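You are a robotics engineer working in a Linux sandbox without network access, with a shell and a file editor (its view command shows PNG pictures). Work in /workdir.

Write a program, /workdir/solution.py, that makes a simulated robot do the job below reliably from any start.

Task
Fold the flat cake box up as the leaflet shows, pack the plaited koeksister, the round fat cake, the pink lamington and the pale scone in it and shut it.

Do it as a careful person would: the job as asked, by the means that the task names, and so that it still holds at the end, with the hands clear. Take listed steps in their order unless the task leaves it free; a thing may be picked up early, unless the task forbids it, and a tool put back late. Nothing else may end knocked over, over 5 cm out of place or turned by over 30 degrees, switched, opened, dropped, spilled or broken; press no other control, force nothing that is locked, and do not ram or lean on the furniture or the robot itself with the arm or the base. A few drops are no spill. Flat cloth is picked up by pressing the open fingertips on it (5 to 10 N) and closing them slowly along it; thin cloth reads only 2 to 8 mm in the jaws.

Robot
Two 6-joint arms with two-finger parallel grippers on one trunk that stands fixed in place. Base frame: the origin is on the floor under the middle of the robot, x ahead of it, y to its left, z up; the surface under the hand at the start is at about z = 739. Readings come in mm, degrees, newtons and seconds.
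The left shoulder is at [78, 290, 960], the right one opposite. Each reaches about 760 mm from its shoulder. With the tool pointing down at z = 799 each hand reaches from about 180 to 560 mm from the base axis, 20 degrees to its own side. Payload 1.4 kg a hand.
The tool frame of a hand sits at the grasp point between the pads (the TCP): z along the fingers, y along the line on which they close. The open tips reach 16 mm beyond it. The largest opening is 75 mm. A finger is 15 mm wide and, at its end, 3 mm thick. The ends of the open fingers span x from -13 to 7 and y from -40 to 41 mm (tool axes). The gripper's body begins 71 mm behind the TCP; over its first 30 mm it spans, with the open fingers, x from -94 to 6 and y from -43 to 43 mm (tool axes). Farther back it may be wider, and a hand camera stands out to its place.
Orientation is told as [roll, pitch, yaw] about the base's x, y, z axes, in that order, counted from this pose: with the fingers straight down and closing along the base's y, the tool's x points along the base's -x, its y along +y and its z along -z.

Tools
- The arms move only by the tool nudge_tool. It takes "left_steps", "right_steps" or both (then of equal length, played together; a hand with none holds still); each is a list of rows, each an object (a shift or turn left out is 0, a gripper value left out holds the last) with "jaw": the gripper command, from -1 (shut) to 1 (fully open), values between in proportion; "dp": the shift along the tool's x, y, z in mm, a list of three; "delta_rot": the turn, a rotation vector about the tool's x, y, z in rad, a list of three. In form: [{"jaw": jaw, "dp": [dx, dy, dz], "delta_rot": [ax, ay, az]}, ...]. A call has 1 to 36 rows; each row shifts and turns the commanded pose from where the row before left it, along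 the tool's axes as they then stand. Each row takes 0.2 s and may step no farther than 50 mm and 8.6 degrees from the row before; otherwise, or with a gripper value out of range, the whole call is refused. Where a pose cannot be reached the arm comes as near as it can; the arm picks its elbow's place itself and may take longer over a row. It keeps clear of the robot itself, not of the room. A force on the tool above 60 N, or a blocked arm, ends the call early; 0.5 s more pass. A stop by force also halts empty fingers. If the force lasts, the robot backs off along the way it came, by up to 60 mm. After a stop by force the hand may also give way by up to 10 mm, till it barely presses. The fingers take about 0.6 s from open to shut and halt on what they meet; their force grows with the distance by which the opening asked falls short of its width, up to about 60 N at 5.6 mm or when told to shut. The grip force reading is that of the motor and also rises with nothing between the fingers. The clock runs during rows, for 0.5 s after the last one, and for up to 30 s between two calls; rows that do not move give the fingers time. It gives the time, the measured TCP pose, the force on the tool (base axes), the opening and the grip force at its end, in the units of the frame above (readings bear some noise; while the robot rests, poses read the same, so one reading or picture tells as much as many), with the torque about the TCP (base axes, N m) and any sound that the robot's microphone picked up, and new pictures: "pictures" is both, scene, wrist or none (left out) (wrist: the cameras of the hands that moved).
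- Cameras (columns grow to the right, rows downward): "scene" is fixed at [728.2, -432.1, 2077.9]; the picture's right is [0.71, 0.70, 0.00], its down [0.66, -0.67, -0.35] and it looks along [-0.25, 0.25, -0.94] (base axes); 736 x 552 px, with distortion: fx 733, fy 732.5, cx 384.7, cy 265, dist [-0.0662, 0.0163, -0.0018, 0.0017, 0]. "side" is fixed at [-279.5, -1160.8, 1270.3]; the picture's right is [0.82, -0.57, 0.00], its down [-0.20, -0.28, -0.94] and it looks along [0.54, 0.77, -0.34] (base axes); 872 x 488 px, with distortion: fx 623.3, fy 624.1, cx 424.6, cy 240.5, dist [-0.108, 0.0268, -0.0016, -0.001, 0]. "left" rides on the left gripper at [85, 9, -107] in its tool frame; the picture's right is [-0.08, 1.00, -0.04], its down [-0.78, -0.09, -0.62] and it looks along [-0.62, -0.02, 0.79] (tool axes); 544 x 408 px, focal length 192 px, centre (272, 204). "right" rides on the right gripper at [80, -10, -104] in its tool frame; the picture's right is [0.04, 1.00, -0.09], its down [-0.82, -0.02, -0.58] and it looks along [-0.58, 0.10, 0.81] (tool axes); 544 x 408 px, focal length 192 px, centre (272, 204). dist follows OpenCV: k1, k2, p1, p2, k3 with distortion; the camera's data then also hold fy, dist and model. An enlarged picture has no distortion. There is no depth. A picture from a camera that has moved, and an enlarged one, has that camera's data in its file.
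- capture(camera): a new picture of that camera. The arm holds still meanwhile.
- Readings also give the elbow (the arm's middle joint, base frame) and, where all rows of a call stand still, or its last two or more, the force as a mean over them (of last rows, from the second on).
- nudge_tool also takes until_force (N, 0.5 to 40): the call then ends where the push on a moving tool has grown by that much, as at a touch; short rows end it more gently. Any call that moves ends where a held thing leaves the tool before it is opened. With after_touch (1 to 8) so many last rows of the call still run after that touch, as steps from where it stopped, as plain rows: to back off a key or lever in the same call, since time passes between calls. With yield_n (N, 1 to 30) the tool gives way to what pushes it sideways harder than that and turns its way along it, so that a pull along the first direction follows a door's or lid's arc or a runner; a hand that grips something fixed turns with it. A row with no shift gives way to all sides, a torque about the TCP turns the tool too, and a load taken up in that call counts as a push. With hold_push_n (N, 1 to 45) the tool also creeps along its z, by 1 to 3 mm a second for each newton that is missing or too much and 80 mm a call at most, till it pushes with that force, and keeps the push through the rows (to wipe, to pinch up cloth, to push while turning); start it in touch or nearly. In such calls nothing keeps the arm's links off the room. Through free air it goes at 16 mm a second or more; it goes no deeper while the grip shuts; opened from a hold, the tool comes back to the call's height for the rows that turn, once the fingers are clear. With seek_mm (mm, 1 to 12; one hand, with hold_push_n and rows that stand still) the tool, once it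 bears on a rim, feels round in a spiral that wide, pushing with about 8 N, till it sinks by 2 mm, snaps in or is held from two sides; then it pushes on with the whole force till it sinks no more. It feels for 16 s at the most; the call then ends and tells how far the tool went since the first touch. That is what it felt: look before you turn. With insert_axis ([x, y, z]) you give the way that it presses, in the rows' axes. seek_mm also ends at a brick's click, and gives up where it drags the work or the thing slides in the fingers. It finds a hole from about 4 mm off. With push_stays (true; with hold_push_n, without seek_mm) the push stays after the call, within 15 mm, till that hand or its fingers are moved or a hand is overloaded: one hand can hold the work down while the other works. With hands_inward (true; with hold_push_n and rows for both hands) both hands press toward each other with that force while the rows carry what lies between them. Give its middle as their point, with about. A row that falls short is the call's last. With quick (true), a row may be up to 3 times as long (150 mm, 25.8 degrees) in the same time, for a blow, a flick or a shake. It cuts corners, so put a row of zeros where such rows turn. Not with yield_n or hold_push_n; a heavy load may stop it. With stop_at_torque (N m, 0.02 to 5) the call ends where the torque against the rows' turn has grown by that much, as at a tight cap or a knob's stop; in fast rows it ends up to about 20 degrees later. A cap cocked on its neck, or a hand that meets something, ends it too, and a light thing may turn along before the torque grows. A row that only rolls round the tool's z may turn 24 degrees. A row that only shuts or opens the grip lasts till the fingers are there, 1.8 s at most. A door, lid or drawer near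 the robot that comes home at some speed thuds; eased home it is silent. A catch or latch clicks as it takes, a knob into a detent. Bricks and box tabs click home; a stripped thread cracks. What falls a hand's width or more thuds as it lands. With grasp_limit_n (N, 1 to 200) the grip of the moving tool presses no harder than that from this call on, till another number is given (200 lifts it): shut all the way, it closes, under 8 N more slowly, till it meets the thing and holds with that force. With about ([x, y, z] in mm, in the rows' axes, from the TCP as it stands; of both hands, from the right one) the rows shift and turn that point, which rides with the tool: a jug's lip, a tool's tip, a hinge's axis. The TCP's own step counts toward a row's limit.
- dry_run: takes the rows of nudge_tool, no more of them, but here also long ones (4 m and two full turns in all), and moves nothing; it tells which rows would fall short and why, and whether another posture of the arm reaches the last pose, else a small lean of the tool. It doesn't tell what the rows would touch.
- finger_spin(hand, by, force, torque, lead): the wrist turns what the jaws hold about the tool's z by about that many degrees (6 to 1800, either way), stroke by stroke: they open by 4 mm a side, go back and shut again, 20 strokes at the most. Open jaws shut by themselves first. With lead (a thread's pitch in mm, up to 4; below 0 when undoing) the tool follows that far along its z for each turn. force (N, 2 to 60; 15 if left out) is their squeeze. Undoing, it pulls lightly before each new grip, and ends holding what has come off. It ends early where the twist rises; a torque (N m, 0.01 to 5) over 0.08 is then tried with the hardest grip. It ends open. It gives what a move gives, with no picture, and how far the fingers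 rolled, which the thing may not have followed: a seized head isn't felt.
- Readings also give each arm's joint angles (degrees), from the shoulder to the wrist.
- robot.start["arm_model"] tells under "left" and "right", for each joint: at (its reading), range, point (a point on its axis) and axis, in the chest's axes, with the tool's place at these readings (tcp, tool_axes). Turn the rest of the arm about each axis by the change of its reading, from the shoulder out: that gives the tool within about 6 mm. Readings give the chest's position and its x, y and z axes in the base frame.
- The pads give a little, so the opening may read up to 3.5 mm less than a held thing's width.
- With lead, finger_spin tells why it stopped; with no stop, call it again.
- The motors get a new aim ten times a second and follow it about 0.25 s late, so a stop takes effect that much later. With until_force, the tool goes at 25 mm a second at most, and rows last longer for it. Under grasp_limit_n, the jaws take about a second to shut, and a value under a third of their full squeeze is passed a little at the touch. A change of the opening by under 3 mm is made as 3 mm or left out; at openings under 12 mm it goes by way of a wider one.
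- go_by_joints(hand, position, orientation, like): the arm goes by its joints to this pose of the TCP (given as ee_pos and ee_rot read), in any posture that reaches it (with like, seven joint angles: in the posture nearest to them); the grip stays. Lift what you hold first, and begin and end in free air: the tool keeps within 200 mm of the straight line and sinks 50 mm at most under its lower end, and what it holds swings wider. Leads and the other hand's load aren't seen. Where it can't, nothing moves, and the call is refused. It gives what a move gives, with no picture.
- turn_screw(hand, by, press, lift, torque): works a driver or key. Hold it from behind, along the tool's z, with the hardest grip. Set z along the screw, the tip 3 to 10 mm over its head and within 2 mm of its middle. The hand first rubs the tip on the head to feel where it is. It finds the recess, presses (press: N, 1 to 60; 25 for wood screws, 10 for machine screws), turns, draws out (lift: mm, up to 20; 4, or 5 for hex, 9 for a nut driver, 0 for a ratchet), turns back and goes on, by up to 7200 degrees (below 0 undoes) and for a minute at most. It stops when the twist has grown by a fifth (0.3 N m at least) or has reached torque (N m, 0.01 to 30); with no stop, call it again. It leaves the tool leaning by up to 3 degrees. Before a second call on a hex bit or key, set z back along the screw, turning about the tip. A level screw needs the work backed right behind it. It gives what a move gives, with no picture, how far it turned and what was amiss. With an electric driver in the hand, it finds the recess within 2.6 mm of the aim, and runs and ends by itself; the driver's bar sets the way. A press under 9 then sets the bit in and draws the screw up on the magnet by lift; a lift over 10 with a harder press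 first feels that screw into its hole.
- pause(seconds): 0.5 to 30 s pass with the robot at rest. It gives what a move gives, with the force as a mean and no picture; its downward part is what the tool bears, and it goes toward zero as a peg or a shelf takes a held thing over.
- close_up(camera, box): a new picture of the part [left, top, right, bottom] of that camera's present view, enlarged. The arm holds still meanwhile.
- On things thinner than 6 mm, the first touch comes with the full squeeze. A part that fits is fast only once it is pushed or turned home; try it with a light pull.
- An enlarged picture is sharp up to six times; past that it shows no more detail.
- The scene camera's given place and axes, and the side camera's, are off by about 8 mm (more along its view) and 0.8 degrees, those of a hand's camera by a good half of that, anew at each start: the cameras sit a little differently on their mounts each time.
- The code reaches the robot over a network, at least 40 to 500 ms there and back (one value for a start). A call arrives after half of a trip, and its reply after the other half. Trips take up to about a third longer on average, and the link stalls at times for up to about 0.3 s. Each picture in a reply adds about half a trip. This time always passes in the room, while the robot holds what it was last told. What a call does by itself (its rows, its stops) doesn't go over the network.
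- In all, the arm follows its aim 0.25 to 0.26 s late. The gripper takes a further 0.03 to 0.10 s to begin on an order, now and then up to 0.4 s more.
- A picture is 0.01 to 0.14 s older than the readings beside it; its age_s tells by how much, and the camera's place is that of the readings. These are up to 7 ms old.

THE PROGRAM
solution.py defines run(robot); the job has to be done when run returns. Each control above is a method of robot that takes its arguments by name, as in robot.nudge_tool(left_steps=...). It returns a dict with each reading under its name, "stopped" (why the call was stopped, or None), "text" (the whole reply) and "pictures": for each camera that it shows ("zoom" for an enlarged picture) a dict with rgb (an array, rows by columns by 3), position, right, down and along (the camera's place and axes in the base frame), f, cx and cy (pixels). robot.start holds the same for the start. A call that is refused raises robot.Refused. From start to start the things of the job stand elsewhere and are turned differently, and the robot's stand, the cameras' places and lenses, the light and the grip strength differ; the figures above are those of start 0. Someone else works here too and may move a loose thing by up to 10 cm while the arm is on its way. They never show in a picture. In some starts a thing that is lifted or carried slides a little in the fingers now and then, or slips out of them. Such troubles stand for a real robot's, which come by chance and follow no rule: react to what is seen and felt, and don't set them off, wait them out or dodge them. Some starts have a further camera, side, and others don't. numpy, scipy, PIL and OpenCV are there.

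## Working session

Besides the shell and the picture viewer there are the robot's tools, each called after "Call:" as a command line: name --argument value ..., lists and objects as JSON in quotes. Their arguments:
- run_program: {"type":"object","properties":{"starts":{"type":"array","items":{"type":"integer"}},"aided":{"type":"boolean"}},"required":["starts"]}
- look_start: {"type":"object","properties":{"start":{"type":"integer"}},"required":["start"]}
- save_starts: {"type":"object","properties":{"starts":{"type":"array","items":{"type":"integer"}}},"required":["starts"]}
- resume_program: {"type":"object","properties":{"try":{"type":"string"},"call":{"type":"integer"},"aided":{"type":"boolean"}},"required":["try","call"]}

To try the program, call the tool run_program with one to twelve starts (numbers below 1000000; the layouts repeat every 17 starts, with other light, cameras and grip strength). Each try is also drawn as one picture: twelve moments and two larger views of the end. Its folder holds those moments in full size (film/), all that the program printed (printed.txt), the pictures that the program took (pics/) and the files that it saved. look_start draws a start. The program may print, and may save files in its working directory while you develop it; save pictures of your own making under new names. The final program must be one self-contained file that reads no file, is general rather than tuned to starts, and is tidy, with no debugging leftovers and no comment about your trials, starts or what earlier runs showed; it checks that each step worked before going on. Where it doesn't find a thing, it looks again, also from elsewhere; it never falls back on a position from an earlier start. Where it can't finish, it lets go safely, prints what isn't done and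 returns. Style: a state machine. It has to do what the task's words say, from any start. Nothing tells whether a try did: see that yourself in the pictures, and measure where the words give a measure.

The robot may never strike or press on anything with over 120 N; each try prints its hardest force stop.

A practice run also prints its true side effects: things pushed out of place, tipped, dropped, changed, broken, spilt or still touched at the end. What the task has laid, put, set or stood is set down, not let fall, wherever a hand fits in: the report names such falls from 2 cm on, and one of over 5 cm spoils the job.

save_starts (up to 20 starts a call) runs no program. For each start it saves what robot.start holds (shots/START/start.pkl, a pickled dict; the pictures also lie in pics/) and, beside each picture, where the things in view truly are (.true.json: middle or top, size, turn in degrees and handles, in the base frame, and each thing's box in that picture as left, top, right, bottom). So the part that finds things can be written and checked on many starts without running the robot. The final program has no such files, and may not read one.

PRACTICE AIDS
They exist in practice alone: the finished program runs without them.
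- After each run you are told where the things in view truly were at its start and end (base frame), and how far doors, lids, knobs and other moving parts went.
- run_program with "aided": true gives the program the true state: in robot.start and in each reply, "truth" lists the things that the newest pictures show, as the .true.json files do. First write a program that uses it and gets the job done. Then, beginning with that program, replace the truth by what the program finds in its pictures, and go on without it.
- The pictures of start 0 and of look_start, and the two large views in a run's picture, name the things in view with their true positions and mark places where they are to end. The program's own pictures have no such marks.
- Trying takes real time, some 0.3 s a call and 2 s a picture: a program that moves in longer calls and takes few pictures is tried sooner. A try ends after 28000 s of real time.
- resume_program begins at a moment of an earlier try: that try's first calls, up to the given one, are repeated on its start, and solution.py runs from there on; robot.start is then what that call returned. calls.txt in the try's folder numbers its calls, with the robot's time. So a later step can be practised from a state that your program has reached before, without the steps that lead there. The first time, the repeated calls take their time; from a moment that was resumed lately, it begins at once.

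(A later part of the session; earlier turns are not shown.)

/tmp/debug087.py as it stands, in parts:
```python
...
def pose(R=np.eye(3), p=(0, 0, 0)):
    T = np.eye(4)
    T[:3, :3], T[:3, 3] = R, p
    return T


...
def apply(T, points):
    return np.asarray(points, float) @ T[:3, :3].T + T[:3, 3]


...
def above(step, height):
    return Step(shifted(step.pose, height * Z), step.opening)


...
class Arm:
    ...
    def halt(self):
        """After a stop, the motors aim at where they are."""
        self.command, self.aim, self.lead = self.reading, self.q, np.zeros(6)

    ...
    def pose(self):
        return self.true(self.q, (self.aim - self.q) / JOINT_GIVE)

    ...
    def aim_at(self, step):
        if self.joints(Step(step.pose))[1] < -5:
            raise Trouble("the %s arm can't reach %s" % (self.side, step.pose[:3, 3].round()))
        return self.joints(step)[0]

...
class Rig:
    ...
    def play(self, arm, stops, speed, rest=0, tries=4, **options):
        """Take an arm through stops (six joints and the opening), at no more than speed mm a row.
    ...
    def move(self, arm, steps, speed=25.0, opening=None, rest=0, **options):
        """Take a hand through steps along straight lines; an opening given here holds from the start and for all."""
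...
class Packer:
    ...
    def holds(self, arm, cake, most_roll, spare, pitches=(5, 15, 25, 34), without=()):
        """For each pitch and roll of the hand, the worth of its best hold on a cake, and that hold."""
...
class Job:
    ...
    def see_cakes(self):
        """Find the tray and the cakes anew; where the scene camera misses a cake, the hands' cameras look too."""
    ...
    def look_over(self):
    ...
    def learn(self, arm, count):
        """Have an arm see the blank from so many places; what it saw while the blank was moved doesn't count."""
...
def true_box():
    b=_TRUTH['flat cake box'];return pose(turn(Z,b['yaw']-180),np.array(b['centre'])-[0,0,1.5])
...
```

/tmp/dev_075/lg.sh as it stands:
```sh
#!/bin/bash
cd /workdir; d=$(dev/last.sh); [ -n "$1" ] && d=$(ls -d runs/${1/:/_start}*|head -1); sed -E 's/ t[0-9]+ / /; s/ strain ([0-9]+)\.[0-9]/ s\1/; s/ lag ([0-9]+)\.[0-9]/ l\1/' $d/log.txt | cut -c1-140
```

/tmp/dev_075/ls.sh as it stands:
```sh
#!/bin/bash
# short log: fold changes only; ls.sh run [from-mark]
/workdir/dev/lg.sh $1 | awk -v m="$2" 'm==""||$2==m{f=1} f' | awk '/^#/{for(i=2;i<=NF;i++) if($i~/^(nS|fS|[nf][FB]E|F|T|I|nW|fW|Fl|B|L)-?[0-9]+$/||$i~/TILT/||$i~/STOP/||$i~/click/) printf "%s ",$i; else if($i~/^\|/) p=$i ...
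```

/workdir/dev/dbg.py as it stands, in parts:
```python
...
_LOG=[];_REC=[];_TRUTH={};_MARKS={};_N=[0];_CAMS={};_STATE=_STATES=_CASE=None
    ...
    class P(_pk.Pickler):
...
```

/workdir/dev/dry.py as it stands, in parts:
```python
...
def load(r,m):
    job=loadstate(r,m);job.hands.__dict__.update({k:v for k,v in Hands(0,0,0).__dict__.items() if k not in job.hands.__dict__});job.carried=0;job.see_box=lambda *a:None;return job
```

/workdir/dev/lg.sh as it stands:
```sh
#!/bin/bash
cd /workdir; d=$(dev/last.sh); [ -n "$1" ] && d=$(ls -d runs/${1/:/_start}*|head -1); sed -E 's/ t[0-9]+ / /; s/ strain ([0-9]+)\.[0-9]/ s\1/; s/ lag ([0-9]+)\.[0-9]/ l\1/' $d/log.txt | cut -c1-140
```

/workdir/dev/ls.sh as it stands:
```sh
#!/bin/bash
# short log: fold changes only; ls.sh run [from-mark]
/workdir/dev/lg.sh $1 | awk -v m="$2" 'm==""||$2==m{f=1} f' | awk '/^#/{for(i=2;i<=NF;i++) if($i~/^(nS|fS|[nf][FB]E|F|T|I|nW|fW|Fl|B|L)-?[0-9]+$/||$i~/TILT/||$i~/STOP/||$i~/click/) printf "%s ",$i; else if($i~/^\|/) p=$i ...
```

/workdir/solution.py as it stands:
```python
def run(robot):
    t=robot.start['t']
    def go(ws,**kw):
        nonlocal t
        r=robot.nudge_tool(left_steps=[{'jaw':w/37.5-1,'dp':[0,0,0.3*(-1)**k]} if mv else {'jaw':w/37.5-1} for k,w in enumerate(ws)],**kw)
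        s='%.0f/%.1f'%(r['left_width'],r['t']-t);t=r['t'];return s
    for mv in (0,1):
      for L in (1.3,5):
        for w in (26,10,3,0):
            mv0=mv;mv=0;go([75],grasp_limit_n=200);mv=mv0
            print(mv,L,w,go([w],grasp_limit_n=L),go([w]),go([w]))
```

```bash
cd /workdir; cat dev/mk.sh; sed -n '/^class Arm/,/^class Rig/p' dev/k3_motion.py; cat dev/x5.py | head -60
```

```text
#!/bin/bash
# dev/mk.sh exp.py : build solution.py from library + debug hooks + experiment (defines main(robot))
cd /workdir; cat dev/k[0-9]*_*.py dev/dbg.py "$@" > solution.py; python3 -m py_compile solution.py
class Arm:
    """One arm: what it reads, what it was last told, and how its readings differ from the truth."""

    def __init__(self, side, reply):
        self.side = side
        self.note(reply)
        self.opening = FULL_OPENING
        self.play, self.droop = JOINT_PLAY, np.zeros(6)
        self.halt()
        self.sure = True
        self.told_mount = inv(self.reading) @ View(reply["pictures"][side]).pose
        self.sightings, self.tips = [], []
        self.set_errors(np.zeros(len(ERROR_SPREAD)))

    def set_errors(self, errors):
        """Joint offsets, sag of the joints, and misplacement of the arm's foot and of its camera."""
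        self.errors = errors
        values = ERROR_MEAN + errors * ERROR_SPREAD
        self.offsets, self.sag = values[:6], np.r_[0, values[6:10], 0]
        self.foot = pose(p=ARM_FOOT[self.side]) @ small_pose(values[10:16]) @ pose(p=-ARM_FOOT[self.side])
        self.mount = self.told_mount @ small_pose(values[16:22])

    def note(self, reply):
        R = Rotation.from_euler("xyz", reply[self.side + "_ee_rot"], degrees=True).as_matrix() @ TOOL_DOWN
        self.reading = pose(R, reply[self.side + "_ee_pos"])
        self.q = inverse(self.side, self.reading)[0]
        self.force = np.array(reply[self.side + "_wrist_force"], float)
        self.width, self.grip = reply[self.side + "_width"], reply[self.side + "_grasp_force"]

    def halt(self):
        """After a stop, the motors aim at where they are."""
        self.command, self.aim, self.lead = self.reading, self.q, np.zeros(6)

    def true(self, q, load=0.0):
        """The true pose of the tool at these joint readings."""
        return self.foot @ forward(self.side, q + self.offsets + self.sag * (weight_torques(self.side, q) - load))[0]

    @property
    def pose(self):
        return self.true(self.q, (self.aim - self.q) / JOINT_GIVE)

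    def joints(self, step):
        """The joint readings to aim at for a step, and their least distance from a limit."""
        true = inv(self.foot) @ step.pose
        q, margin = inverse(self.side, true)
        aim = free = q - self.offsets - self.sag * weight_torques(self.side, q)
        if np.any(step.force):
            _, points, axes = forward(self.side, q)
            aim = free + (JOINT_GIVE + self.sag) * (np.cross(axes, apply(true, step.part) - points) @ step.force) / 1000
        spare = min((np.minimum(aim, free) - JOINT_LOW).min(), (JOINT_HIGH - np.maximum(aim, free)).min())
        return np.clip(aim, JOINT_LOW, JOINT_HIGH), spare if margin > -6 else min(spare, margin)

    def aim_at(self, step):
        if self.joints(Step(step.pose))[1] < -5:
            raise Trouble("the %s arm can't reach %s" % (self.side, step.pose[:3, 3].round()))
        return self.joints(step)[0]

    def row(self, aim, opening):
        """The row that takes the joints to aim, leading each by what its friction holds back."""
        self.lead = np.clip(self.lead + 1.5 * (aim - self.aim), self.droop - self.play, self.droop + self.play)
        command = forward(self.side, aim + self.lead)[0]
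        step = inv(self.command) @ command
        self.command, self.aim, self.opening = command, aim, opening
        return {"dp": step[:3, 3].tolist(), "delta_rot": log_rot(step[:3, :3]).tolist(),
                "jaw": float(np.clip(2 * opening / FULL_OPENING - 1, -1, 1))}

    def balls(self, q, opening):
        true = q + self.offsets + self.sag * weight_torques(self.side, q)
        balls = arm_balls(self.side, true, hand_balls(opening, self.mount))
        return np.c_[apply(self.foot, balls[:, :3]), balls[:, 3]]

    def body_gap(self, balls):
        """How far the arm keeps from the plate that it stands on, and its hand from its upper link."""
        over = apply(inv(self.foot), balls[:-8, :3])[:, ::2] - PLATFORM_CORNER
        return min((np.linalg.norm(np.maximum(over, 0), axis=1) + np.minimum(over.max(1), 0) - balls[:-8, 3]).min(),
                   2 * ball_gap(balls[:-LINK_BALLS], balls[-8:]))


class Rig:
_track0=track
def track(box,views):
    prior=(box.pose.copy(),dict(box.folds));t=_tm.process_time();ok=_track0(box,views);q,T=box.__dict__.pop('last');s=f'see q{q:.2f} {_tm.process_time()-t:.0f}s'
    L=_REC[-1]['look']=dict(prior=prior,views=[(v.pose,v.palette.card,v.palette.table) for v in views],locked=box.locked,got=(box.pose.copy(),dict(T.folds)))
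    if _TRUTH:
        L.update(W=job.W,true=(job.W@true_box(),true_folds()),fresh=[_SHORT[k[14:]] for k,t in _TRUTH.items() if k[14:] in _SHORT and t.get('n',0)>_N[0]-len(views)-1])
        d=inv(L['true'][0])@box.pose;d=np.r_[d[:2,3],bearing(d[:,0])]
        if np.abs(d).max()>2.5: s+=f' POSE{d}'
        s+=''.join(f" ERR:{_AB[k]}={T.folds[k]:.0f}({L['true'][1][k]:.0f})" for k in L['fresh'] if abs(T.folds[k]-L['true'][1][k])>(15 if k in('top','inner') else 5))
    else: s+=f" @{box.pose[0,3]:.0f},{box.pose[1,3]:.0f},{bearing(box.pose[:,0]):.0f}"+''.join(f" {_AB[k]}={T.folds[k]:.0f}" for k in _AB if abs(T.folds[k]-_SHOWN.get(k,0))>3);_SHOWN.update(T.folds)
    log(s);return ok
_turn0=Job.take_turn
def _turn(self,state,troubles):
    n=state.__name__;job.count[n]=job.count.get(n,0)+1
    s,t=_turn0(self,state,troubles);job.next=s and s.__name__
    if n=='look_over' and _TRUTH: job.W=job.box.pose@inv(true_box());log('W',apply(job.W,true_box()[:3,3])-true_box()[:3,3],bearing(job.W[:,0]))
    mark(n if job.next!=n else f'{n}{job.count[n]}')
    if n==STOP and job.next!=n: raise SystemError('stop')
    return s,t
Job.take_turn=_turn
def main(robot):
    global job
    if _STATE: job.look_over=getattr(job,job.next);job.__dict__.setdefault('misses',0)
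    else: job=Job(robot)
    job.count={};job.work()
STOP=None
```

```bash
cd /workdir; cat > dev/b2.py <<'E'
OUT=[]
def trial(arm,cake,take,name):
    rig=job.rig;rnd=np.random.default_rng(len(OUT)+int(take.pose[0,3]))
    def call(w,zs,**kw):
        rows=[arm.row(arm.aim_at(above(take,z)),arm.opening if w is None else w) for z in zs]
        if w is None:
            for r in rows: del r['jaw']
        r=rig.call('nudge_tool',left_steps=rows,**kw);_REC.clear();_LOG.clear()
        if r['stopped']: arm.halt();job.right.halt()
        return (arm.width,arm.grip,bool(r['stopped']))
    def wide(): rig.move(arm,[Step(take.pose)],opening=min(75,cake.width+22)-rnd.uniform(0,2),rest=2)
    wide();w,f,_=call(cake.width-12,[0],grasp_limit_n=1.3);wc=w+f/0.8
    if f<0.4: return
    for n in range(24):
        wide();target=wc-rnd.uniform(1,6);mode=n%2
        OUT.append((name,mode,wc,target,call(target,[0],grasp_limit_n=1.3),*[call(0 if mode else None,zs) for zs in ([1,2,4,6,8,8],[6,4,2,1,0,0])]))
    rig.play(job.right,[np.r_[AIM,75]],20)
def main(robot):
    global job,AIM
    job=Job(robot);job.look_over();job.W=job.box.pose@inv(true_box());job.learn(job.left,8);arm=job.left;rig=job.rig;P=job.packer
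    cakes=job.see_cakes();AIM=job.right.aim
    for k,cake in enumerate(cakes):
        block=job.room.fixtures.pop(k);H=P.holds(arm,cake,6,20)
        if H:
            take=max(H.values(),key=lambda h:h[0])[1]
            job.room.go(arm,above(take,45),rest=1,grasp_limit_n=FULL_GRIP);rig.move(arm,[above(take,25),take],12)
            t=min((t for n,t in _TRUTH.items() if 'box' not in n and 'tray' not in n and 'centre' in t),key=lambda t:np.linalg.norm(apply(job.W,t['centre'])-take.pose[:3,3]))
            trial(arm,cake,take,(t['name'],t['size']));_pk.dump(OUT,open('grips.pkl','wb'))
            rig.move(arm,[take]*4+[above(take,60)],12,take.opening)
        job.room.fixtures[k]=block
E
dev/mk.sh dev/b2.py
```

```text
(no output)
```

Call:
run_program --starts '[238,237,4,9]' --aided true

```text
start 238: the program ran to its end; ended at 807 s after 434 calls; force stops 0; side effects: cake lamington broken; picture: runs/089_start238/film.png
truly, at the start (base frame, mm): flat cake box middle [359.0, -237.0, 740.0], turned 178.0 degrees; plaited koeksister middle [391.0, 74.0, 753.0], turned -19.0 degrees; flat cake box inside top [359.0, -239.0, 742.0], turned 178.0 degrees; round fat cake middle [437.0, 127.0, 758.0], turned -175.0 degrees; pink lamington middle [520.0, 161.0, 758.0], turned -27.0 degrees; pale scone middle [551.0, 233.0, 756.0], turned 106.0 degrees; enamel cake tray middle [485.0, 144.0, 745.0], turned -49.0 degrees; flat cake box right front ear middle [250.0, -126.0, 740.0], turned to -0.0 degrees (shut 90.0, open 0.0); flat cake box inner wall middle [364.0, -72.0, 740.0], turned to -0.0 degrees (shut 90.0, open 0.0); flat cake box wall top middle [363.0, -101.0, 740.0], turned to -0.0 degrees (shut 90.0, open 0.0); flat cake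 box front wall middle [362.0, -130.0, 740.0], turned to -0.0 degrees (shut 90.0, open 0.0); flat cake box right side middle [247.0, -234.0, 740.0], turned to 0.0 degrees (shut 90.0, open 0.0); flat cake box left front ear middle [474.0, -133.0, 740.0], turned to -0.0 degrees (shut 90.0, open 0.0); flat cake box right back ear middle [244.0, -340.0, 740.0], turned to 0.0 degrees (shut 90.0, open 0.0); flat cake box left side middle [471.0, -240.0, 740.0], turned to 0.0 degrees (shut 90.0, open 0.0); flat cake box back wall middle [356.0, -344.0, 740.0], turned to -0.0 degrees (shut 90.0, open 0.0)
truly, at the end (base frame, mm): flat cake box middle [359.0, -237.0, 740.0], turned 178.0 degrees; plaited koeksister middle [384.0, 80.0, 753.0], turned -20.0 degrees; flat cake box inside top [359.0, -239.0, 742.0], turned 178.0 degrees; round fat cake middle [436.0, 122.0, 758.0], turned -177.0 degrees; pink lamington middle [516.0, 158.0, 758.0], turned -30.0 degrees; pale scone middle [547.0, 227.0, 756.0], turned 100.0 degrees; enamel cake tray middle [487.0, 141.0, 745.0], turned -49.0 degrees; flat cake box right side middle [247.0, -234.0, 740.0], turned to 0.0 degrees (shut 90.0, open 0.0); flat cake box right front ear middle [250.0, -126.0, 740.0], turned to -0.0 degrees (shut 90.0, open 0.0); flat cake box inner wall middle [364.0, -72.0, 740.0], turned to -0.0 degrees (shut 90.0, open 0.0); flat cake box right back ear middle [244.0, -340.0, 740.0], turned to 0.0 degrees (shut 90.0, open 0.0); flat cake box wall top middle [363.0, -101.0, 740.0], turned to -0.0 degrees (shut 90.0, open 0.0); flat cake box front wall middle [362.0, -130.0, 740.0], turned to -0.0 degrees (shut 90.0, open 0.0); flat cake box back wall middle [356.0, -344.0, 740.0], turned to -0.0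 degrees (shut 90.0, open 0.0); flat cake box left front ear middle [474.0, -133.0, 740.0], turned to -0.0 degrees (shut 90.0, open 0.0); flat cake box right lid wing middle [251.0, -446.0, 740.0], turned to 0.0 degrees (shut 90.0, open 0.0)
truly, parts that move: flat cake box right front ear turns from 90 (shut) to 0 (open) degrees: -0 at the start, -0 to -0 on the way, -0 at the end; flat cake box inner wall turns from 90 (shut) to 0 (open) degrees: -0 at the start, -0 to -0 on the way, -0 at the end; flat cake box wall top turns from 90 (shut) to 0 (open) degrees: -0 at the start, -0 to -0 on the way, -0 at the end; flat cake box front wall turns from 90 (shut) to 0 (open) degrees: -0 at the start, -0 to -0 on the way, -0 at the end; flat cake box right side turns from 90 (shut) to 0 (open) degrees: 0 at the start, 0 to 0 on the way, 0 at the end; flat cake box left front ear turns from 90 (shut) to 0 (open) degrees: -0 at the start, -0 to -0 on the way, -0 at the end; flat cake box right back ear turns from 90 (shut) to 0 (open) degrees: 0 at the start, 0 to 0 on the way, 0 at the end; flat cake box left side turns from 90 (shut) to 0 (open) degrees: 0 at the start, 0 to 0 on the way, 0 at the end

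start 237: the program ran to its end; ended at 804 s after 435 calls; force stops 0; side effects: none; picture: runs/089_start237/film.png
truly, at the start (base frame, mm): flat cake box middle [425.0, -161.0, 744.0], turned 170.0 degrees; plaited koeksister middle [507.0, 145.0, 756.0], turned 33.0 degrees; flat cake box inside top [425.0, -163.0, 745.0], turned 170.0 degrees; round fat cake middle [321.0, 291.0, 761.0], turned -87.0 degrees; pink lamington middle [374.0, 252.0, 759.0], turned -103.0 degrees; pale scone middle [431.0, 198.0, 760.0], turned -85.0 degrees; flat cake box right front ear middle [333.0, -36.0, 744.0], turned to -0.0 degrees (shut 90.0, open 0.0); flat cake box right side middle [315.0, -142.0, 744.0], turned to 0.0 degrees (shut 90.0, open 0.0); enamel cake tray middle [413.0, 222.0, 748.0], turned 43.0 degrees; flat cake box front wall middle [444.0, -56.0, 744.0], turned to -0.0 degrees (shut 90.0, open 0.0); flat cake box wall top middle [449.0, -27.0, 744.0], turned to -0.0 degrees (shut 90.0, open 0.0); flat cake box right back ear middle [296.0, -247.0, 744.0], turned to 0.0 degrees (shut 90.0, open 0.0); flat cake box inner wall middle [453.0, 1.0, 744.0], turned to -0.0 degrees (shut 90.0, open 0.0); flat cake box back wall middle [407.0, -267.0, 744.0], turned to -0.0 degrees (shut 90.0, open 0.0); flat cake box left front ear middle [554.0, -75.0, 744.0], turned to -0.0 degrees (shut 90.0, open 0.0); flat cake box left side middle [536.0, -181.0, 744.0], turned to 0.0 degrees (shut 90.0, open 0.0)
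truly, at the end (base frame, mm): flat cake box middle [425.0, -161.0, 744.0], turned 170.0 degrees; plaited koeksister middle [503.0, 133.0, 756.0], turned 35.0 degrees; flat cake box inside top [425.0, -163.0, 745.0], turned 170.0 degrees; round fat cake middle [338.0, 266.0, 761.0], turned -89.0 degrees; pink lamington middle [411.0, 240.0, 759.0], turned -115.0 degrees; pale scone middle [450.0, 172.0, 760.0], turned -89.0 degrees; enamel cake tray middle [435.0, 198.0, 748.0], turned 42.0 degrees; flat cake box inner wall middle [453.0, 1.0, 744.0], turned to -0.0 degrees (shut 90.0, open 0.0); flat cake box right back ear middle [296.0, -247.0, 744.0], turned to 0.0 degrees (shut 90.0, open 0.0); flat cake box wall top middle [449.0, -27.0, 744.0], turned to -0.0 degrees (shut 90.0, open 0.0); flat cake box right front ear middle [333.0, -36.0, 744.0], turned to -0.0 degrees (shut 90.0, open 0.0); flat cake box right side middle [315.0, -142.0, 744.0], turned to 0.0 degrees (shut 90.0, open 0.0); flat cake box right lid wing middle [288.0, -353.0, 744.0], turned to 0.0 degrees (shut 90.0, open 0.0); flat cake box front wall middle [444.0, -56.0, 744.0], turned to -0.0 degrees (shut 90.0, open 0.0); flat cake box back wall middle [407.0, -267.0, 744.0], turned to -0.0 degrees (shut 90.0, open 0.0); flat cake box lid middle [389.0, -367.0, 744.0], turned to 0.0 degrees (shut 90.0, open 0.0)
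truly, parts that move: flat cake box right front ear turns from 90 (shut) to 0 (open) degrees: -0 at the start, -0 to -0 on the way, -0 at the end; flat cake box right side turns from 90 (shut) to 0 (open) degrees: 0 at the start, 0 to 0 on the way, 0 at the end; flat cake box front wall turns from 90 (shut) to 0 (open) degrees: -0 at the start, -0 to -0 on the way, -0 at the end; flat cake box wall top turns from 90 (shut) to 0 (open) degrees: -0 at the start, -0 to -0 on the way, -0 at the end; flat cake box right back ear turns from 90 (shut) to 0 (open) degrees: 0 at the start, 0 to 0 on the way, 0 at the end; flat cake box inner wall turns from 90 (shut) to 0 (open) degrees: -0 at the start, -0 to -0 on the way, -0 at the end; flat cake box back wall turns from 90 (shut) to 0 (open) degrees: -0 at the start, -0 to -0 on the way, -0 at the end; flat cake box left front ear turns from 90 (shut) to 0 (open) degrees: -0 at the start, -0 to -0 on the way, -0 at the end

start 4: the program ran to its end; ended at 844 s after 436 calls; force stops 0; side effects: none; picture: runs/089_start4/film.png
truly, at the start (base frame, mm): flat cake box middle [428.0, -132.0, 735.0], turned -179.0 degrees; plaited koeksister middle [394.0, 350.0, 748.0], turned -134.0 degrees; flat cake box inside top [428.0, -134.0, 737.0], turned -179.0 degrees; round fat cake middle [446.0, 316.0, 752.0], turned 173.0 degrees; pink lamington middle [529.0, 281.0, 751.0], turned 37.0 degrees; pale scone middle [607.0, 281.0, 752.0], turned 91.0 degrees; flat cake box right front ear middle [314.0, -28.0, 735.0], turned to -0.0 degrees (shut 90.0, open 0.0); flat cake box right side middle [316.0, -135.0, 735.0], turned to 0.0 degrees (shut 90.0, open 0.0); flat cake box front wall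 middle [425.0, -25.0, 735.0], turned to -0.0 degrees (shut 90.0, open 0.0); flat cake box wall top middle [425.0, 4.0, 735.0], turned to -0.0 degrees (shut 90.0, open 0.0); flat cake box inner wall middle [424.0, 32.0, 735.0], turned to -0.0 degrees (shut 90.0, open 0.0); flat cake box right back ear middle [319.0, -242.0, 735.0], turned to 0.0 degrees (shut 90.0, open 0.0); flat cake box back wall middle [431.0, -239.0, 735.0], turned to -0.0 degrees (shut 90.0, open 0.0); flat cake box left front ear middle [537.0, -22.0, 735.0], turned to -0.0 degrees (shut 90.0, open 0.0); flat cake box left side middle [540.0, -129.0, 735.0], turned to 0.0 degrees (shut 90.0, open 0.0); enamel cake tray middle [509.0, 306.0, 740.0], turned -106.0 degrees
truly, at the end (base frame, mm): flat cake box middle [428.0, -132.0, 735.0], turned -179.0 degrees; plaited koeksister middle [400.0, 360.0, 748.0], turned -134.0 degrees; flat cake box inside top [428.0, -134.0, 737.0], turned -179.0 degrees; round fat cake middle [455.0, 303.0, 752.0], turned 175.0 degrees; pink lamington middle [527.0, 279.0, 751.0], turned 35.0 degrees; pale scone middle [607.0, 287.0, 752.0], turned 81.0 degrees; enamel cake tray middle [510.0, 308.0, 740.0], turned -106.0 degrees; flat cake box right back ear middle [319.0, -242.0, 735.0], turned to 0.0 degrees (shut 90.0, open 0.0); flat cake box inner wall middle [424.0, 32.0, 735.0], turned to -0.0 degrees (shut 90.0, open 0.0); flat cake box right side middle [316.0, -135.0, 735.0], turned to 0.0 degrees (shut 90.0, open 0.0); flat cake box wall top middle [425.0, 4.0, 735.0], turned to -0.0 degrees (shut 90.0, open 0.0); flat cake box right lid wing middle [332.0, -347.0, 735.0], turned to 0.0 degrees (shut 90.0, open 0.0); flat cake box back wall middle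 [431.0, -239.0, 735.0], turned to -0.0 degrees (shut 90.0, open 0.0); flat cake box right front ear middle [314.0, -28.0, 735.0], turned to -0.0 degrees (shut 90.0, open 0.0); flat cake box front wall middle [425.0, -25.0, 735.0], turned to -0.0 degrees (shut 90.0, open 0.0); flat cake box lid middle [434.0, -341.0, 735.0], turned to 0.0 degrees (shut 90.0, open 0.0)
truly, parts that move: flat cake box right front ear turns from 90 (shut) to 0 (open) degrees: -0 at the start, -0 to -0 on the way, -0 at the end; flat cake box right side turns from 90 (shut) to 0 (open) degrees: 0 at the start, 0 to 0 on the way, 0 at the end; flat cake box front wall turns from 90 (shut) to 0 (open) degrees: -0 at the start, -0 to -0 on the way, -0 at the end; flat cake box wall top turns from 90 (shut) to 0 (open) degrees: -0 at the start, -0 to -0 on the way, -0 at the end; flat cake box inner wall turns from 90 (shut) to 0 (open) degrees: -0 at the start, -0 to -0 on the way, -0 at the end; flat cake box right back ear turns from 90 (shut) to 0 (open) degrees: 0 at the start, 0 to 0 on the way, 0 at the end; flat cake box back wall turns from 90 (shut) to 0 (open) degrees: -0 at the start, -0 to -0 on the way, -0 at the end; flat cake box left front ear turns from 90 (shut) to 0 (open) degrees: -0 at the start, -0 to -0 on the way, -0 at the end

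start 9: the program ran to its end; ended at 795 s after 436 calls; force stops 0; side effects: cake koeksister broken; cake scone broken; picture: runs/089_start9/film.png
truly, at the start (base frame, mm): flat cake box middle [323.0, -163.0, 738.0], turned 175.0 degrees; plaited koeksister middle [558.0, 93.0, 752.0], turned 124.0 degrees; flat cake box inside top [323.0, -165.0, 740.0], turned 175.0 degrees; round fat cake middle [331.0, 75.0, 754.0], turned -180.0 degrees; pink lamington middle [393.0, 84.0, 755.0], turned 104.0 degrees; pale scone middle [469.0, 88.0, 754.0], turned 149.0 degrees; flat cake box left side middle [434.0, -174.0, 738.0], turned to 0.0 degrees (shut 90.0, open 0.0); flat cake box front wall middle [333.0, -56.0, 738.0], turned to -0.0 degrees (shut 90.0, open 0.0); flat cake box back wall middle [313.0, -270.0, 738.0], turned to -0.0 degrees (shut 90.0, open 0.0); flat cake box left front ear middle [444.0, -67.0, 738.0], turned to -0.0 degrees (shut 90.0, open 0.0); flat cake box left back ear middle [424.0, -280.0, 738.0], turned to 0.0 degrees (shut 90.0, open 0.0); flat cake box wall top middle [336.0, -28.0, 738.0], turned to -0.0 degrees (shut 90.0, open 0.0); flat cake box right side middle [211.0, -153.0, 738.0], turned to 0.0 degrees (shut 90.0, open 0.0); flat cake box inner wall middle [338.0, 1.0, 738.0], turned to -0.0 degrees (shut 90.0, open 0.0); flat cake box right front ear middle [221.0, -46.0, 738.0], turned to -0.0 degrees (shut 90.0, open 0.0); flat cake box right back ear middle [201.0, -259.0, 738.0], turned to 0.0 degrees (shut 90.0, open 0.0)
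truly, at the end (base frame, mm): flat cake box middle [323.0, -165.0, 738.0], turned 175.0 degrees; plaited koeksister middle [551.0, 96.0, 752.0], turned 125.0 degrees; flat cake box inside top [323.0, -167.0, 740.0], turned 175.0 degrees; round fat cake middle [357.0, 70.0, 754.0], turned 163.0 degrees; pink lamington middle [426.0, 87.0, 755.0], turned 107.0 degrees; pale scone middle [478.0, 86.0, 754.0], turned 148.0 degrees; enamel cake tray middle [461.0, 90.0, 743.0], turned 88.0 degrees; flat cake box inner wall middle [338.0, -1.0, 738.0], turned to 0.0 degrees (shut 90.0, open 0.0); flat cake box wall top middle [336.0, -29.0, 738.0], turned to 0.0 degrees (shut 90.0, open 0.0); flat cake box front wall middle [333.0, -58.0, 738.0], turned to 0.0 degrees (shut 90.0, open 0.0); flat cake box left front ear middle [444.0, -68.0, 738.0], turned to 0.0 degrees (shut 90.0, open 0.0); flat cake box right front ear middle [221.0, -47.0, 738.0], turned to 0.0 degrees (shut 90.0, open 0.0); flat cake box left side middle [435.0, -175.0, 738.0], turned to 0.0 degrees (shut 90.0, open 0.0); flat cake box back wall middle [313.0, -272.0, 738.0], turned to -0.0 degrees (shut 90.0, open 0.0); flat cake box lid middle [303.0, -373.0, 738.0], turned to 0.0 degrees (shut 90.0, open 0.0); flat cake box right side middle [211.0, -154.0, 738.0], turned to -0.0 degrees (shut 90.0, open 0.0)
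truly, parts that move: flat cake box left side turns from 90 (shut) to 0 (open) degrees: 0 at the start, 0 to 0 on the way, 0 at the end; flat cake box front wall turns from 90 (shut) to 0 (open) degrees: -0 at the start, -0 to -0 on the way, 0 at the end; flat cake box back wall turns from 90 (shut) to 0 (open) degrees: -0 at the start, -0 to -0 on the way, -0 at the end; flat cake box left front ear turns from 90 (shut) to 0 (open) degrees: -0 at the start, -0 to -0 on the way, 0 at the end; flat cake box left back ear turns from 90 (shut) to 0 (open) degrees: 0 at the start, 0 to 0 on the way, 0 at the end; flat cake box wall top turns from 90 (shut) to 0 (open) degrees: -0 at the start, -0 to -0 on the way, 0 at the end; flat cake box right side turns from 90 (shut) to 0 (open) degrees: 0 at the start, 0 to 0 on the way, -0 at the end; flat cake box inner wall turns from 90 (shut) to 0 (open) degrees: -0 at the start, -0 to -0 on the way, 0 at the end
```

```bash
cd /workdir; cat > /tmp/q2.py <<'E'
import pickle,glob,numpy as np,collections,sys
for f in sorted(glob.glob('runs/089*/grips.pkl')):
    O=pickle.load(open(f,'rb'));S=collections.defaultdict(list)
    for o in O: S[(o[0][0].split()[1][:3],tuple(np.round(o[0][1]).astype(int)))].append(o[1:])
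    for k,v in S.items():
        if (f[14:17].strip('/g'),k[0]) in (('238','lam'),('9','koe'),('9','sco'),('238','koe')):
            print(f[14:17],k[0],k[1][0],k[1][1],'wc %.0f'%v[0][1])
            print(' | '.join(f"{'nS'[m]}{t:.0f}: "+' '.join(f"{w:.0f}/{F:.0f}{'!'*s}" for j,(w,F,s) in enumerate(r) if j==0 or abs(w-r[j-1][0])>0.7) for m,wc,t,*r in v))
E
python3 /tmp/q2.py
```

```text
238 koe 92 32 wc 33
n32: 31/1 | S28: 29/2 | n28: 31/1 | S29: 30/2 | n31: 30/3 | S32: 30/3 | n29: 30/2 | S28: 30/1 | n31: 31/3 | S31: 31/3 | n32: 31/3 | S29: 31/3 | n28: 30/2 | S28: 32/3 | n30: 30/2 | S27: 32/2 | n32: 32/0 | S29: 30/3 | n29: 31/3 | S30: 30/3 | n29: 30/2 | S31: 30/2 | n27: 32/2 | S29: 30/2
238 lam 49 42 wc 47
n44: 45/2 | S43: 46/1 | n44: 48/1 45/2 | S44: 47/1 43/3 | n45: 43/2! | S42: 46/1 | n45: 44/2! | S43: 48/1 44/3 | n45: 46/1 | S43: 47/2 43/3 | n42: 42/2 | S45: 47/1 43/3 | n43: 47/1 43/0! | S43: 41/1! | n44: 44/0 | S45: 44/0 39/2 | n46: 44/0 | S42: 41/1! 38/3 | n46: 47/0 45/3 | S44: 42/1 38/3 | n43: 44/0 | S46: 46/0 38/3 | n43: 42/3 | S44: 45/0 36/4
9/g sco 53 53 wc 53
n51: 52/8 48/2! 51/1 | S49: 50/1 46/3 | n47: 50/1 | S51: 51/0! 45/4 | n50: 50/1 50/1! | S47: 50/14 47/2 | n50: 50/1 | S49: 50/1 46/4 | n50: 50/2 | S50: 49/1! | n48: 49/1 | S48: 48/0 44/5 | n50: 50/1! | S52: 50/1 46/4 | n49: 50/2 49/1! | S51: 50/1 45/4 | n49: 50/1 | S47: 49/2 | n47: 48/0! | S52: 50/0 46/2 | n50: 50/0 | S48: 48/1 44/4 | n50: 49/0 | S49: 48/1 43/4
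9/g koe 89 31 wc 31
n26: 27/4 | S26: 29/1 | n28: 29/1 | S30: 29/6 26/4 | n28: 29/1 | S26: 26/4! | n28: 29/1! | S29: 28/1 | n27: 29/1 27/0! | S25: 24/5 | n29: 27/0 | S26: 26/0 23/3 | n26: 25/0 | S30: 30/0 24/3 | n28: 28/0 | S27: 26/1 20/1 21/6 | n30: 28/0 | S29: 29/0 22/2 | n28: 28/0 | S29: 29/0 23/2 | n26: 24/2 | S29: 29/0 24/3 | n29: 27/0 30/0 | S27: 26/0 23/2
```

```bash
cd /workdir; dev/ls.sh 087:238 | cut -c1-220 | head -42; sed -n '/^class Place/,/^def survey/p' dev/k4_scene.py
```

```text
tray 7.7 leaf 8.4
W [19.3 -7.2  1.5] 0.5
|359,-237 y-2 == look_over 4
fit right [0.3 0.8 0.5 1.1 1.3 1.1 0.3 2.5 0.8 0.3 1.7 0.6] 2
blank [ 378.3 -244.2  740. ] -1.4
 == learn_right 34
fit left [1.5 0.5 3.  1.1 2.6 0.3 0.8 1.5 0.7 1.1] 2
blank [ 378.3 -244.2  740. ] -1.4
 == learn_left 58
[14.0] fS20 fS17 |358,-236 y-2 == fold_sides1 69
[14.0] fS61 fS32 |353,-236 y-3 == fold_sides2 79
[14.0] fS78 fS43 |345,-235 y-3 == fold_sides3 89
[14.0] fS44 fS65 fS88 fS136 fFE-2 fBE-2 fS78 fFE-1 fBE-1 |346,-235 y-3 == fold_sides4 101
place [ 432.3 -234.8  740. ] -8.0
[14.0] fS84 fS78 |414,-226 y-8 == fold_sides5 111
[14.0] fS97 fS129 fS148 fFE-29 fBE-29 fS153 fFE-42 fBE-42 fS90 fFE-25 fBE-25 |426,-225 y-8 == fold_sides6 122
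place [ 432.3 -234.8  740. ] -8.0
[14.0] fS89 <q0.50 4s ERR:fBE=-3(-25)> |413,-226 y-8 == fold_sides7 131
[14.0] fS104 fS135 fS160 fFE-73 fBE-73 fS161 fFE-79 fBE-79 fS96 fFE-44 fBE-44 |419,-226 y-8 == fold_sides8 142
[14.0] nS21 |422,-227 y-9 == fold_sides9 152
place [ 432.3 -234.8  740. ] -8.0
[14.0] fS90 |415,-229 y-8 == fold_sides10 161
[14.0] fS109 fS136 fS160 fFE-74 fBE-74 fS162 fFE-79 fBE-79 fS97 fFE-45 fBE-45 |423,-228 y-9 == fold_sides11 172
place [ 432.3 -234.8  740. ] -8.0
[14.0] fS90 |412,-228 y-8 == fold_sides12 181
[14.0] fS105 fS137 fS160 fFE-75 fBE-75 fS162 fFE-79 fBE-79 fS97 fFE-45 fBE-45 |417,-226 y-8 == fold_sides13 192
[14.0] nS66 fS96 nS34 |427,-231 y-9 == fold_sides14 202
place [ 432.3 -234.8  740. ] -8.0
[14.0] fS90 |414,-229 y-9 == fold_sides15 211
[14.0] fS110 fS136 fS161 fFE-78 fBE-78 fS162 fFE-79 fBE-79 fS97 fFE-45 fBE-45 |426,-227 y-9 == fold_sides16 222
place [ 432.3 -234.8  740. ] -8.0
[14.0] fS90 |413,-228 y-8 == fold_sides17 231
[14.0] fS103 fS134 fS160 fFE-76 fBE-76 fS163 fFE-79 fBE-79 fS97 fFE-45 fBE-45 |422,-227 y-8 == fold_sides18 242
place [ 432.3 -234.8  740. ] -8.0
[14.0] fS90 |413,-227 y-8 == fold_sides19 251
[14.0] fS105 fS138 fS161 fFE-78 fBE-78 fS162 fFE-79 fBE-79 fS97 fFE-45 fBE-45 |425,-225 y-8 == fold_sides20 262
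place [ 432.3 -234.8  740. ] -8.0
[14.0] fS90 |414,-228 y-8 == fold_sides21 271
[14.0] fS105 fS137 fS161 fFE-77 fBE-77 fS162 fFE-79 fBE-79 fS97 fFE-45 fBE-45 |423,-227 y-8 == fold_sides22 282
place [ 432.3 -234.8  740. ] -8.0
[14.0] fS90 |415,-227 y-8 == fold_sides23 291
[14.0] fS112 fS133 fS160 fFE-74 fBE-74 fS162 fFE-79 fBE-79 fS97 fFE-45 fBE-45 |422,-226 y-8 == fold_sides24 302
class Place:
    """A pose for the box near the one that the arms like: clear of the fixtures, and well on the table.

    A fingertip that closes on the point pried must not have to climb the table's edge."""

    LEEWAY = np.array([14.0, 45.0, 5.0])

    def __init__(self, box, fixtures, corner, liked, pried):
        self.fixtures, self.corner, self.liked, self.pried = fixtures, corner, liked, pried
        self.rim = apply(inv(box.pose), box.points())
        self.pose = min((shifted(slid(liked + self.LEEWAY * off), box.pose[2, 3] * Z)
                         for off in itertools.product(np.linspace(-2.8, 2.8, 15), repeat=3)), key=self.cost)

    def cost(self, T):
        balls = np.c_[apply(T, self.rim), np.zeros(len(self.rim))]
        inset = apply(inv(self.corner) @ T, [(-SIDE_X, 70, 0), (-SIDE_X, -250, 0), (*self.pried, 0)])[:, 0]
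        lacks = np.array([30 - block_gap(balls, [self.fixtures["tray"]]), 50 - block_gap(balls, [self.fixtures["leaflet"]]),
                          22 - inset[:2].min(), 14 - abs(inset[2] - 4)])
        off = (np.r_[T[:2, 3], bearing(T[:, 0])] - self.liked) / self.LEEWAY
        return off @ off + (np.maximum(lacks, 0) ** 2).sum() / 50

    def suits(self, T):
        return self.cost(T) < self.cost(self.pose) + 4

    def overhangs(self, T):
        return apply(inv(self.corner), T[:3, 3])[0] < SIDE_X


# ---------------------------------------------------------------- getting to know an arm by its pictures of the flat blank

def tip_corners(width):
    return np.array([[5.5, sign * (width / 2 + 1.1), 15.7] for sign in (-1, 1)])


def find_tips(view, mount, width):
    """The directions in which a hand's camera sees its two dark fingertips against a lighter ground, or None."""
    found = []
    grey = cv2.GaussianBlur(view.rgb[..., :2].mean(-1), (0, 0), 0.8)
    rows, columns = np.indices(grey.shape)
    for corner in tip_corners(width):
        tip, shank = view.project(np.array([corner, corner - (4, 0, 25)]), mount)
        length, ahead = np.linalg.norm(tip - shank), unit(tip - shank)
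        near = np.hypot(columns - tip[0], rows - tip[1]) < 1.1 * length
        dark, light = np.percentile(grey[near], (2, 60))
        labels, count = ndimage.label(ndimage.binary_opening(near & (grey < (dark + light) / 2)))
        if count == 0 or light < 1.6 * dark:
            return None
        finger = np.argwhere(labels == 1 + np.argmax(np.bincount(labels.ravel())[1:]))[:, ::-1]
        reach = finger @ ahead
        end = finger[reach > reach.max() - 0.05 * length].mean(0)
        found.append(end + (reach.max() - end @ ahead) * ahead)
        if np.linalg.norm(found[-1] - tip) > 0.85 * length:
            return None
    return (np.array(found) - view.centre) / view.focal


def fit_arm(arm):
    """Fit the arm's errors to its sightings (joints, camera pose) and to its fingertips' directions; gives the misses in mm."""
    def misses(errors):
        arm.set_errors(errors)
        parts = []
        for q, camera in arm.sightings:
            off = inv(arm.true(q) @ pose(p=TIP)) @ camera @ inv(arm.mount) @ pose(p=TIP)
            parts.append(np.r_[off[:3, 3] / 0.7, np.degrees(log_rot(off[:3, :3])) / 0.15])
        for width, directions in arm.tips:
            tips = apply(inv(arm.mount), tip_corners(width))
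            parts.append(450 * (tips[:, :2] / tips[:, 2:] - directions).ravel())
        return np.concatenate(parts + [errors])

    fit = least_squares(misses, arm.errors, loss="soft_l1", f_scale=2.0, max_nfev=12)
    return 0.7 * np.linalg.norm(misses(fit.x)[:6 * len(arm.sightings)].reshape(-1, 6)[:, :3], axis=1)


def survey_steps(room, arm, around, count):
```

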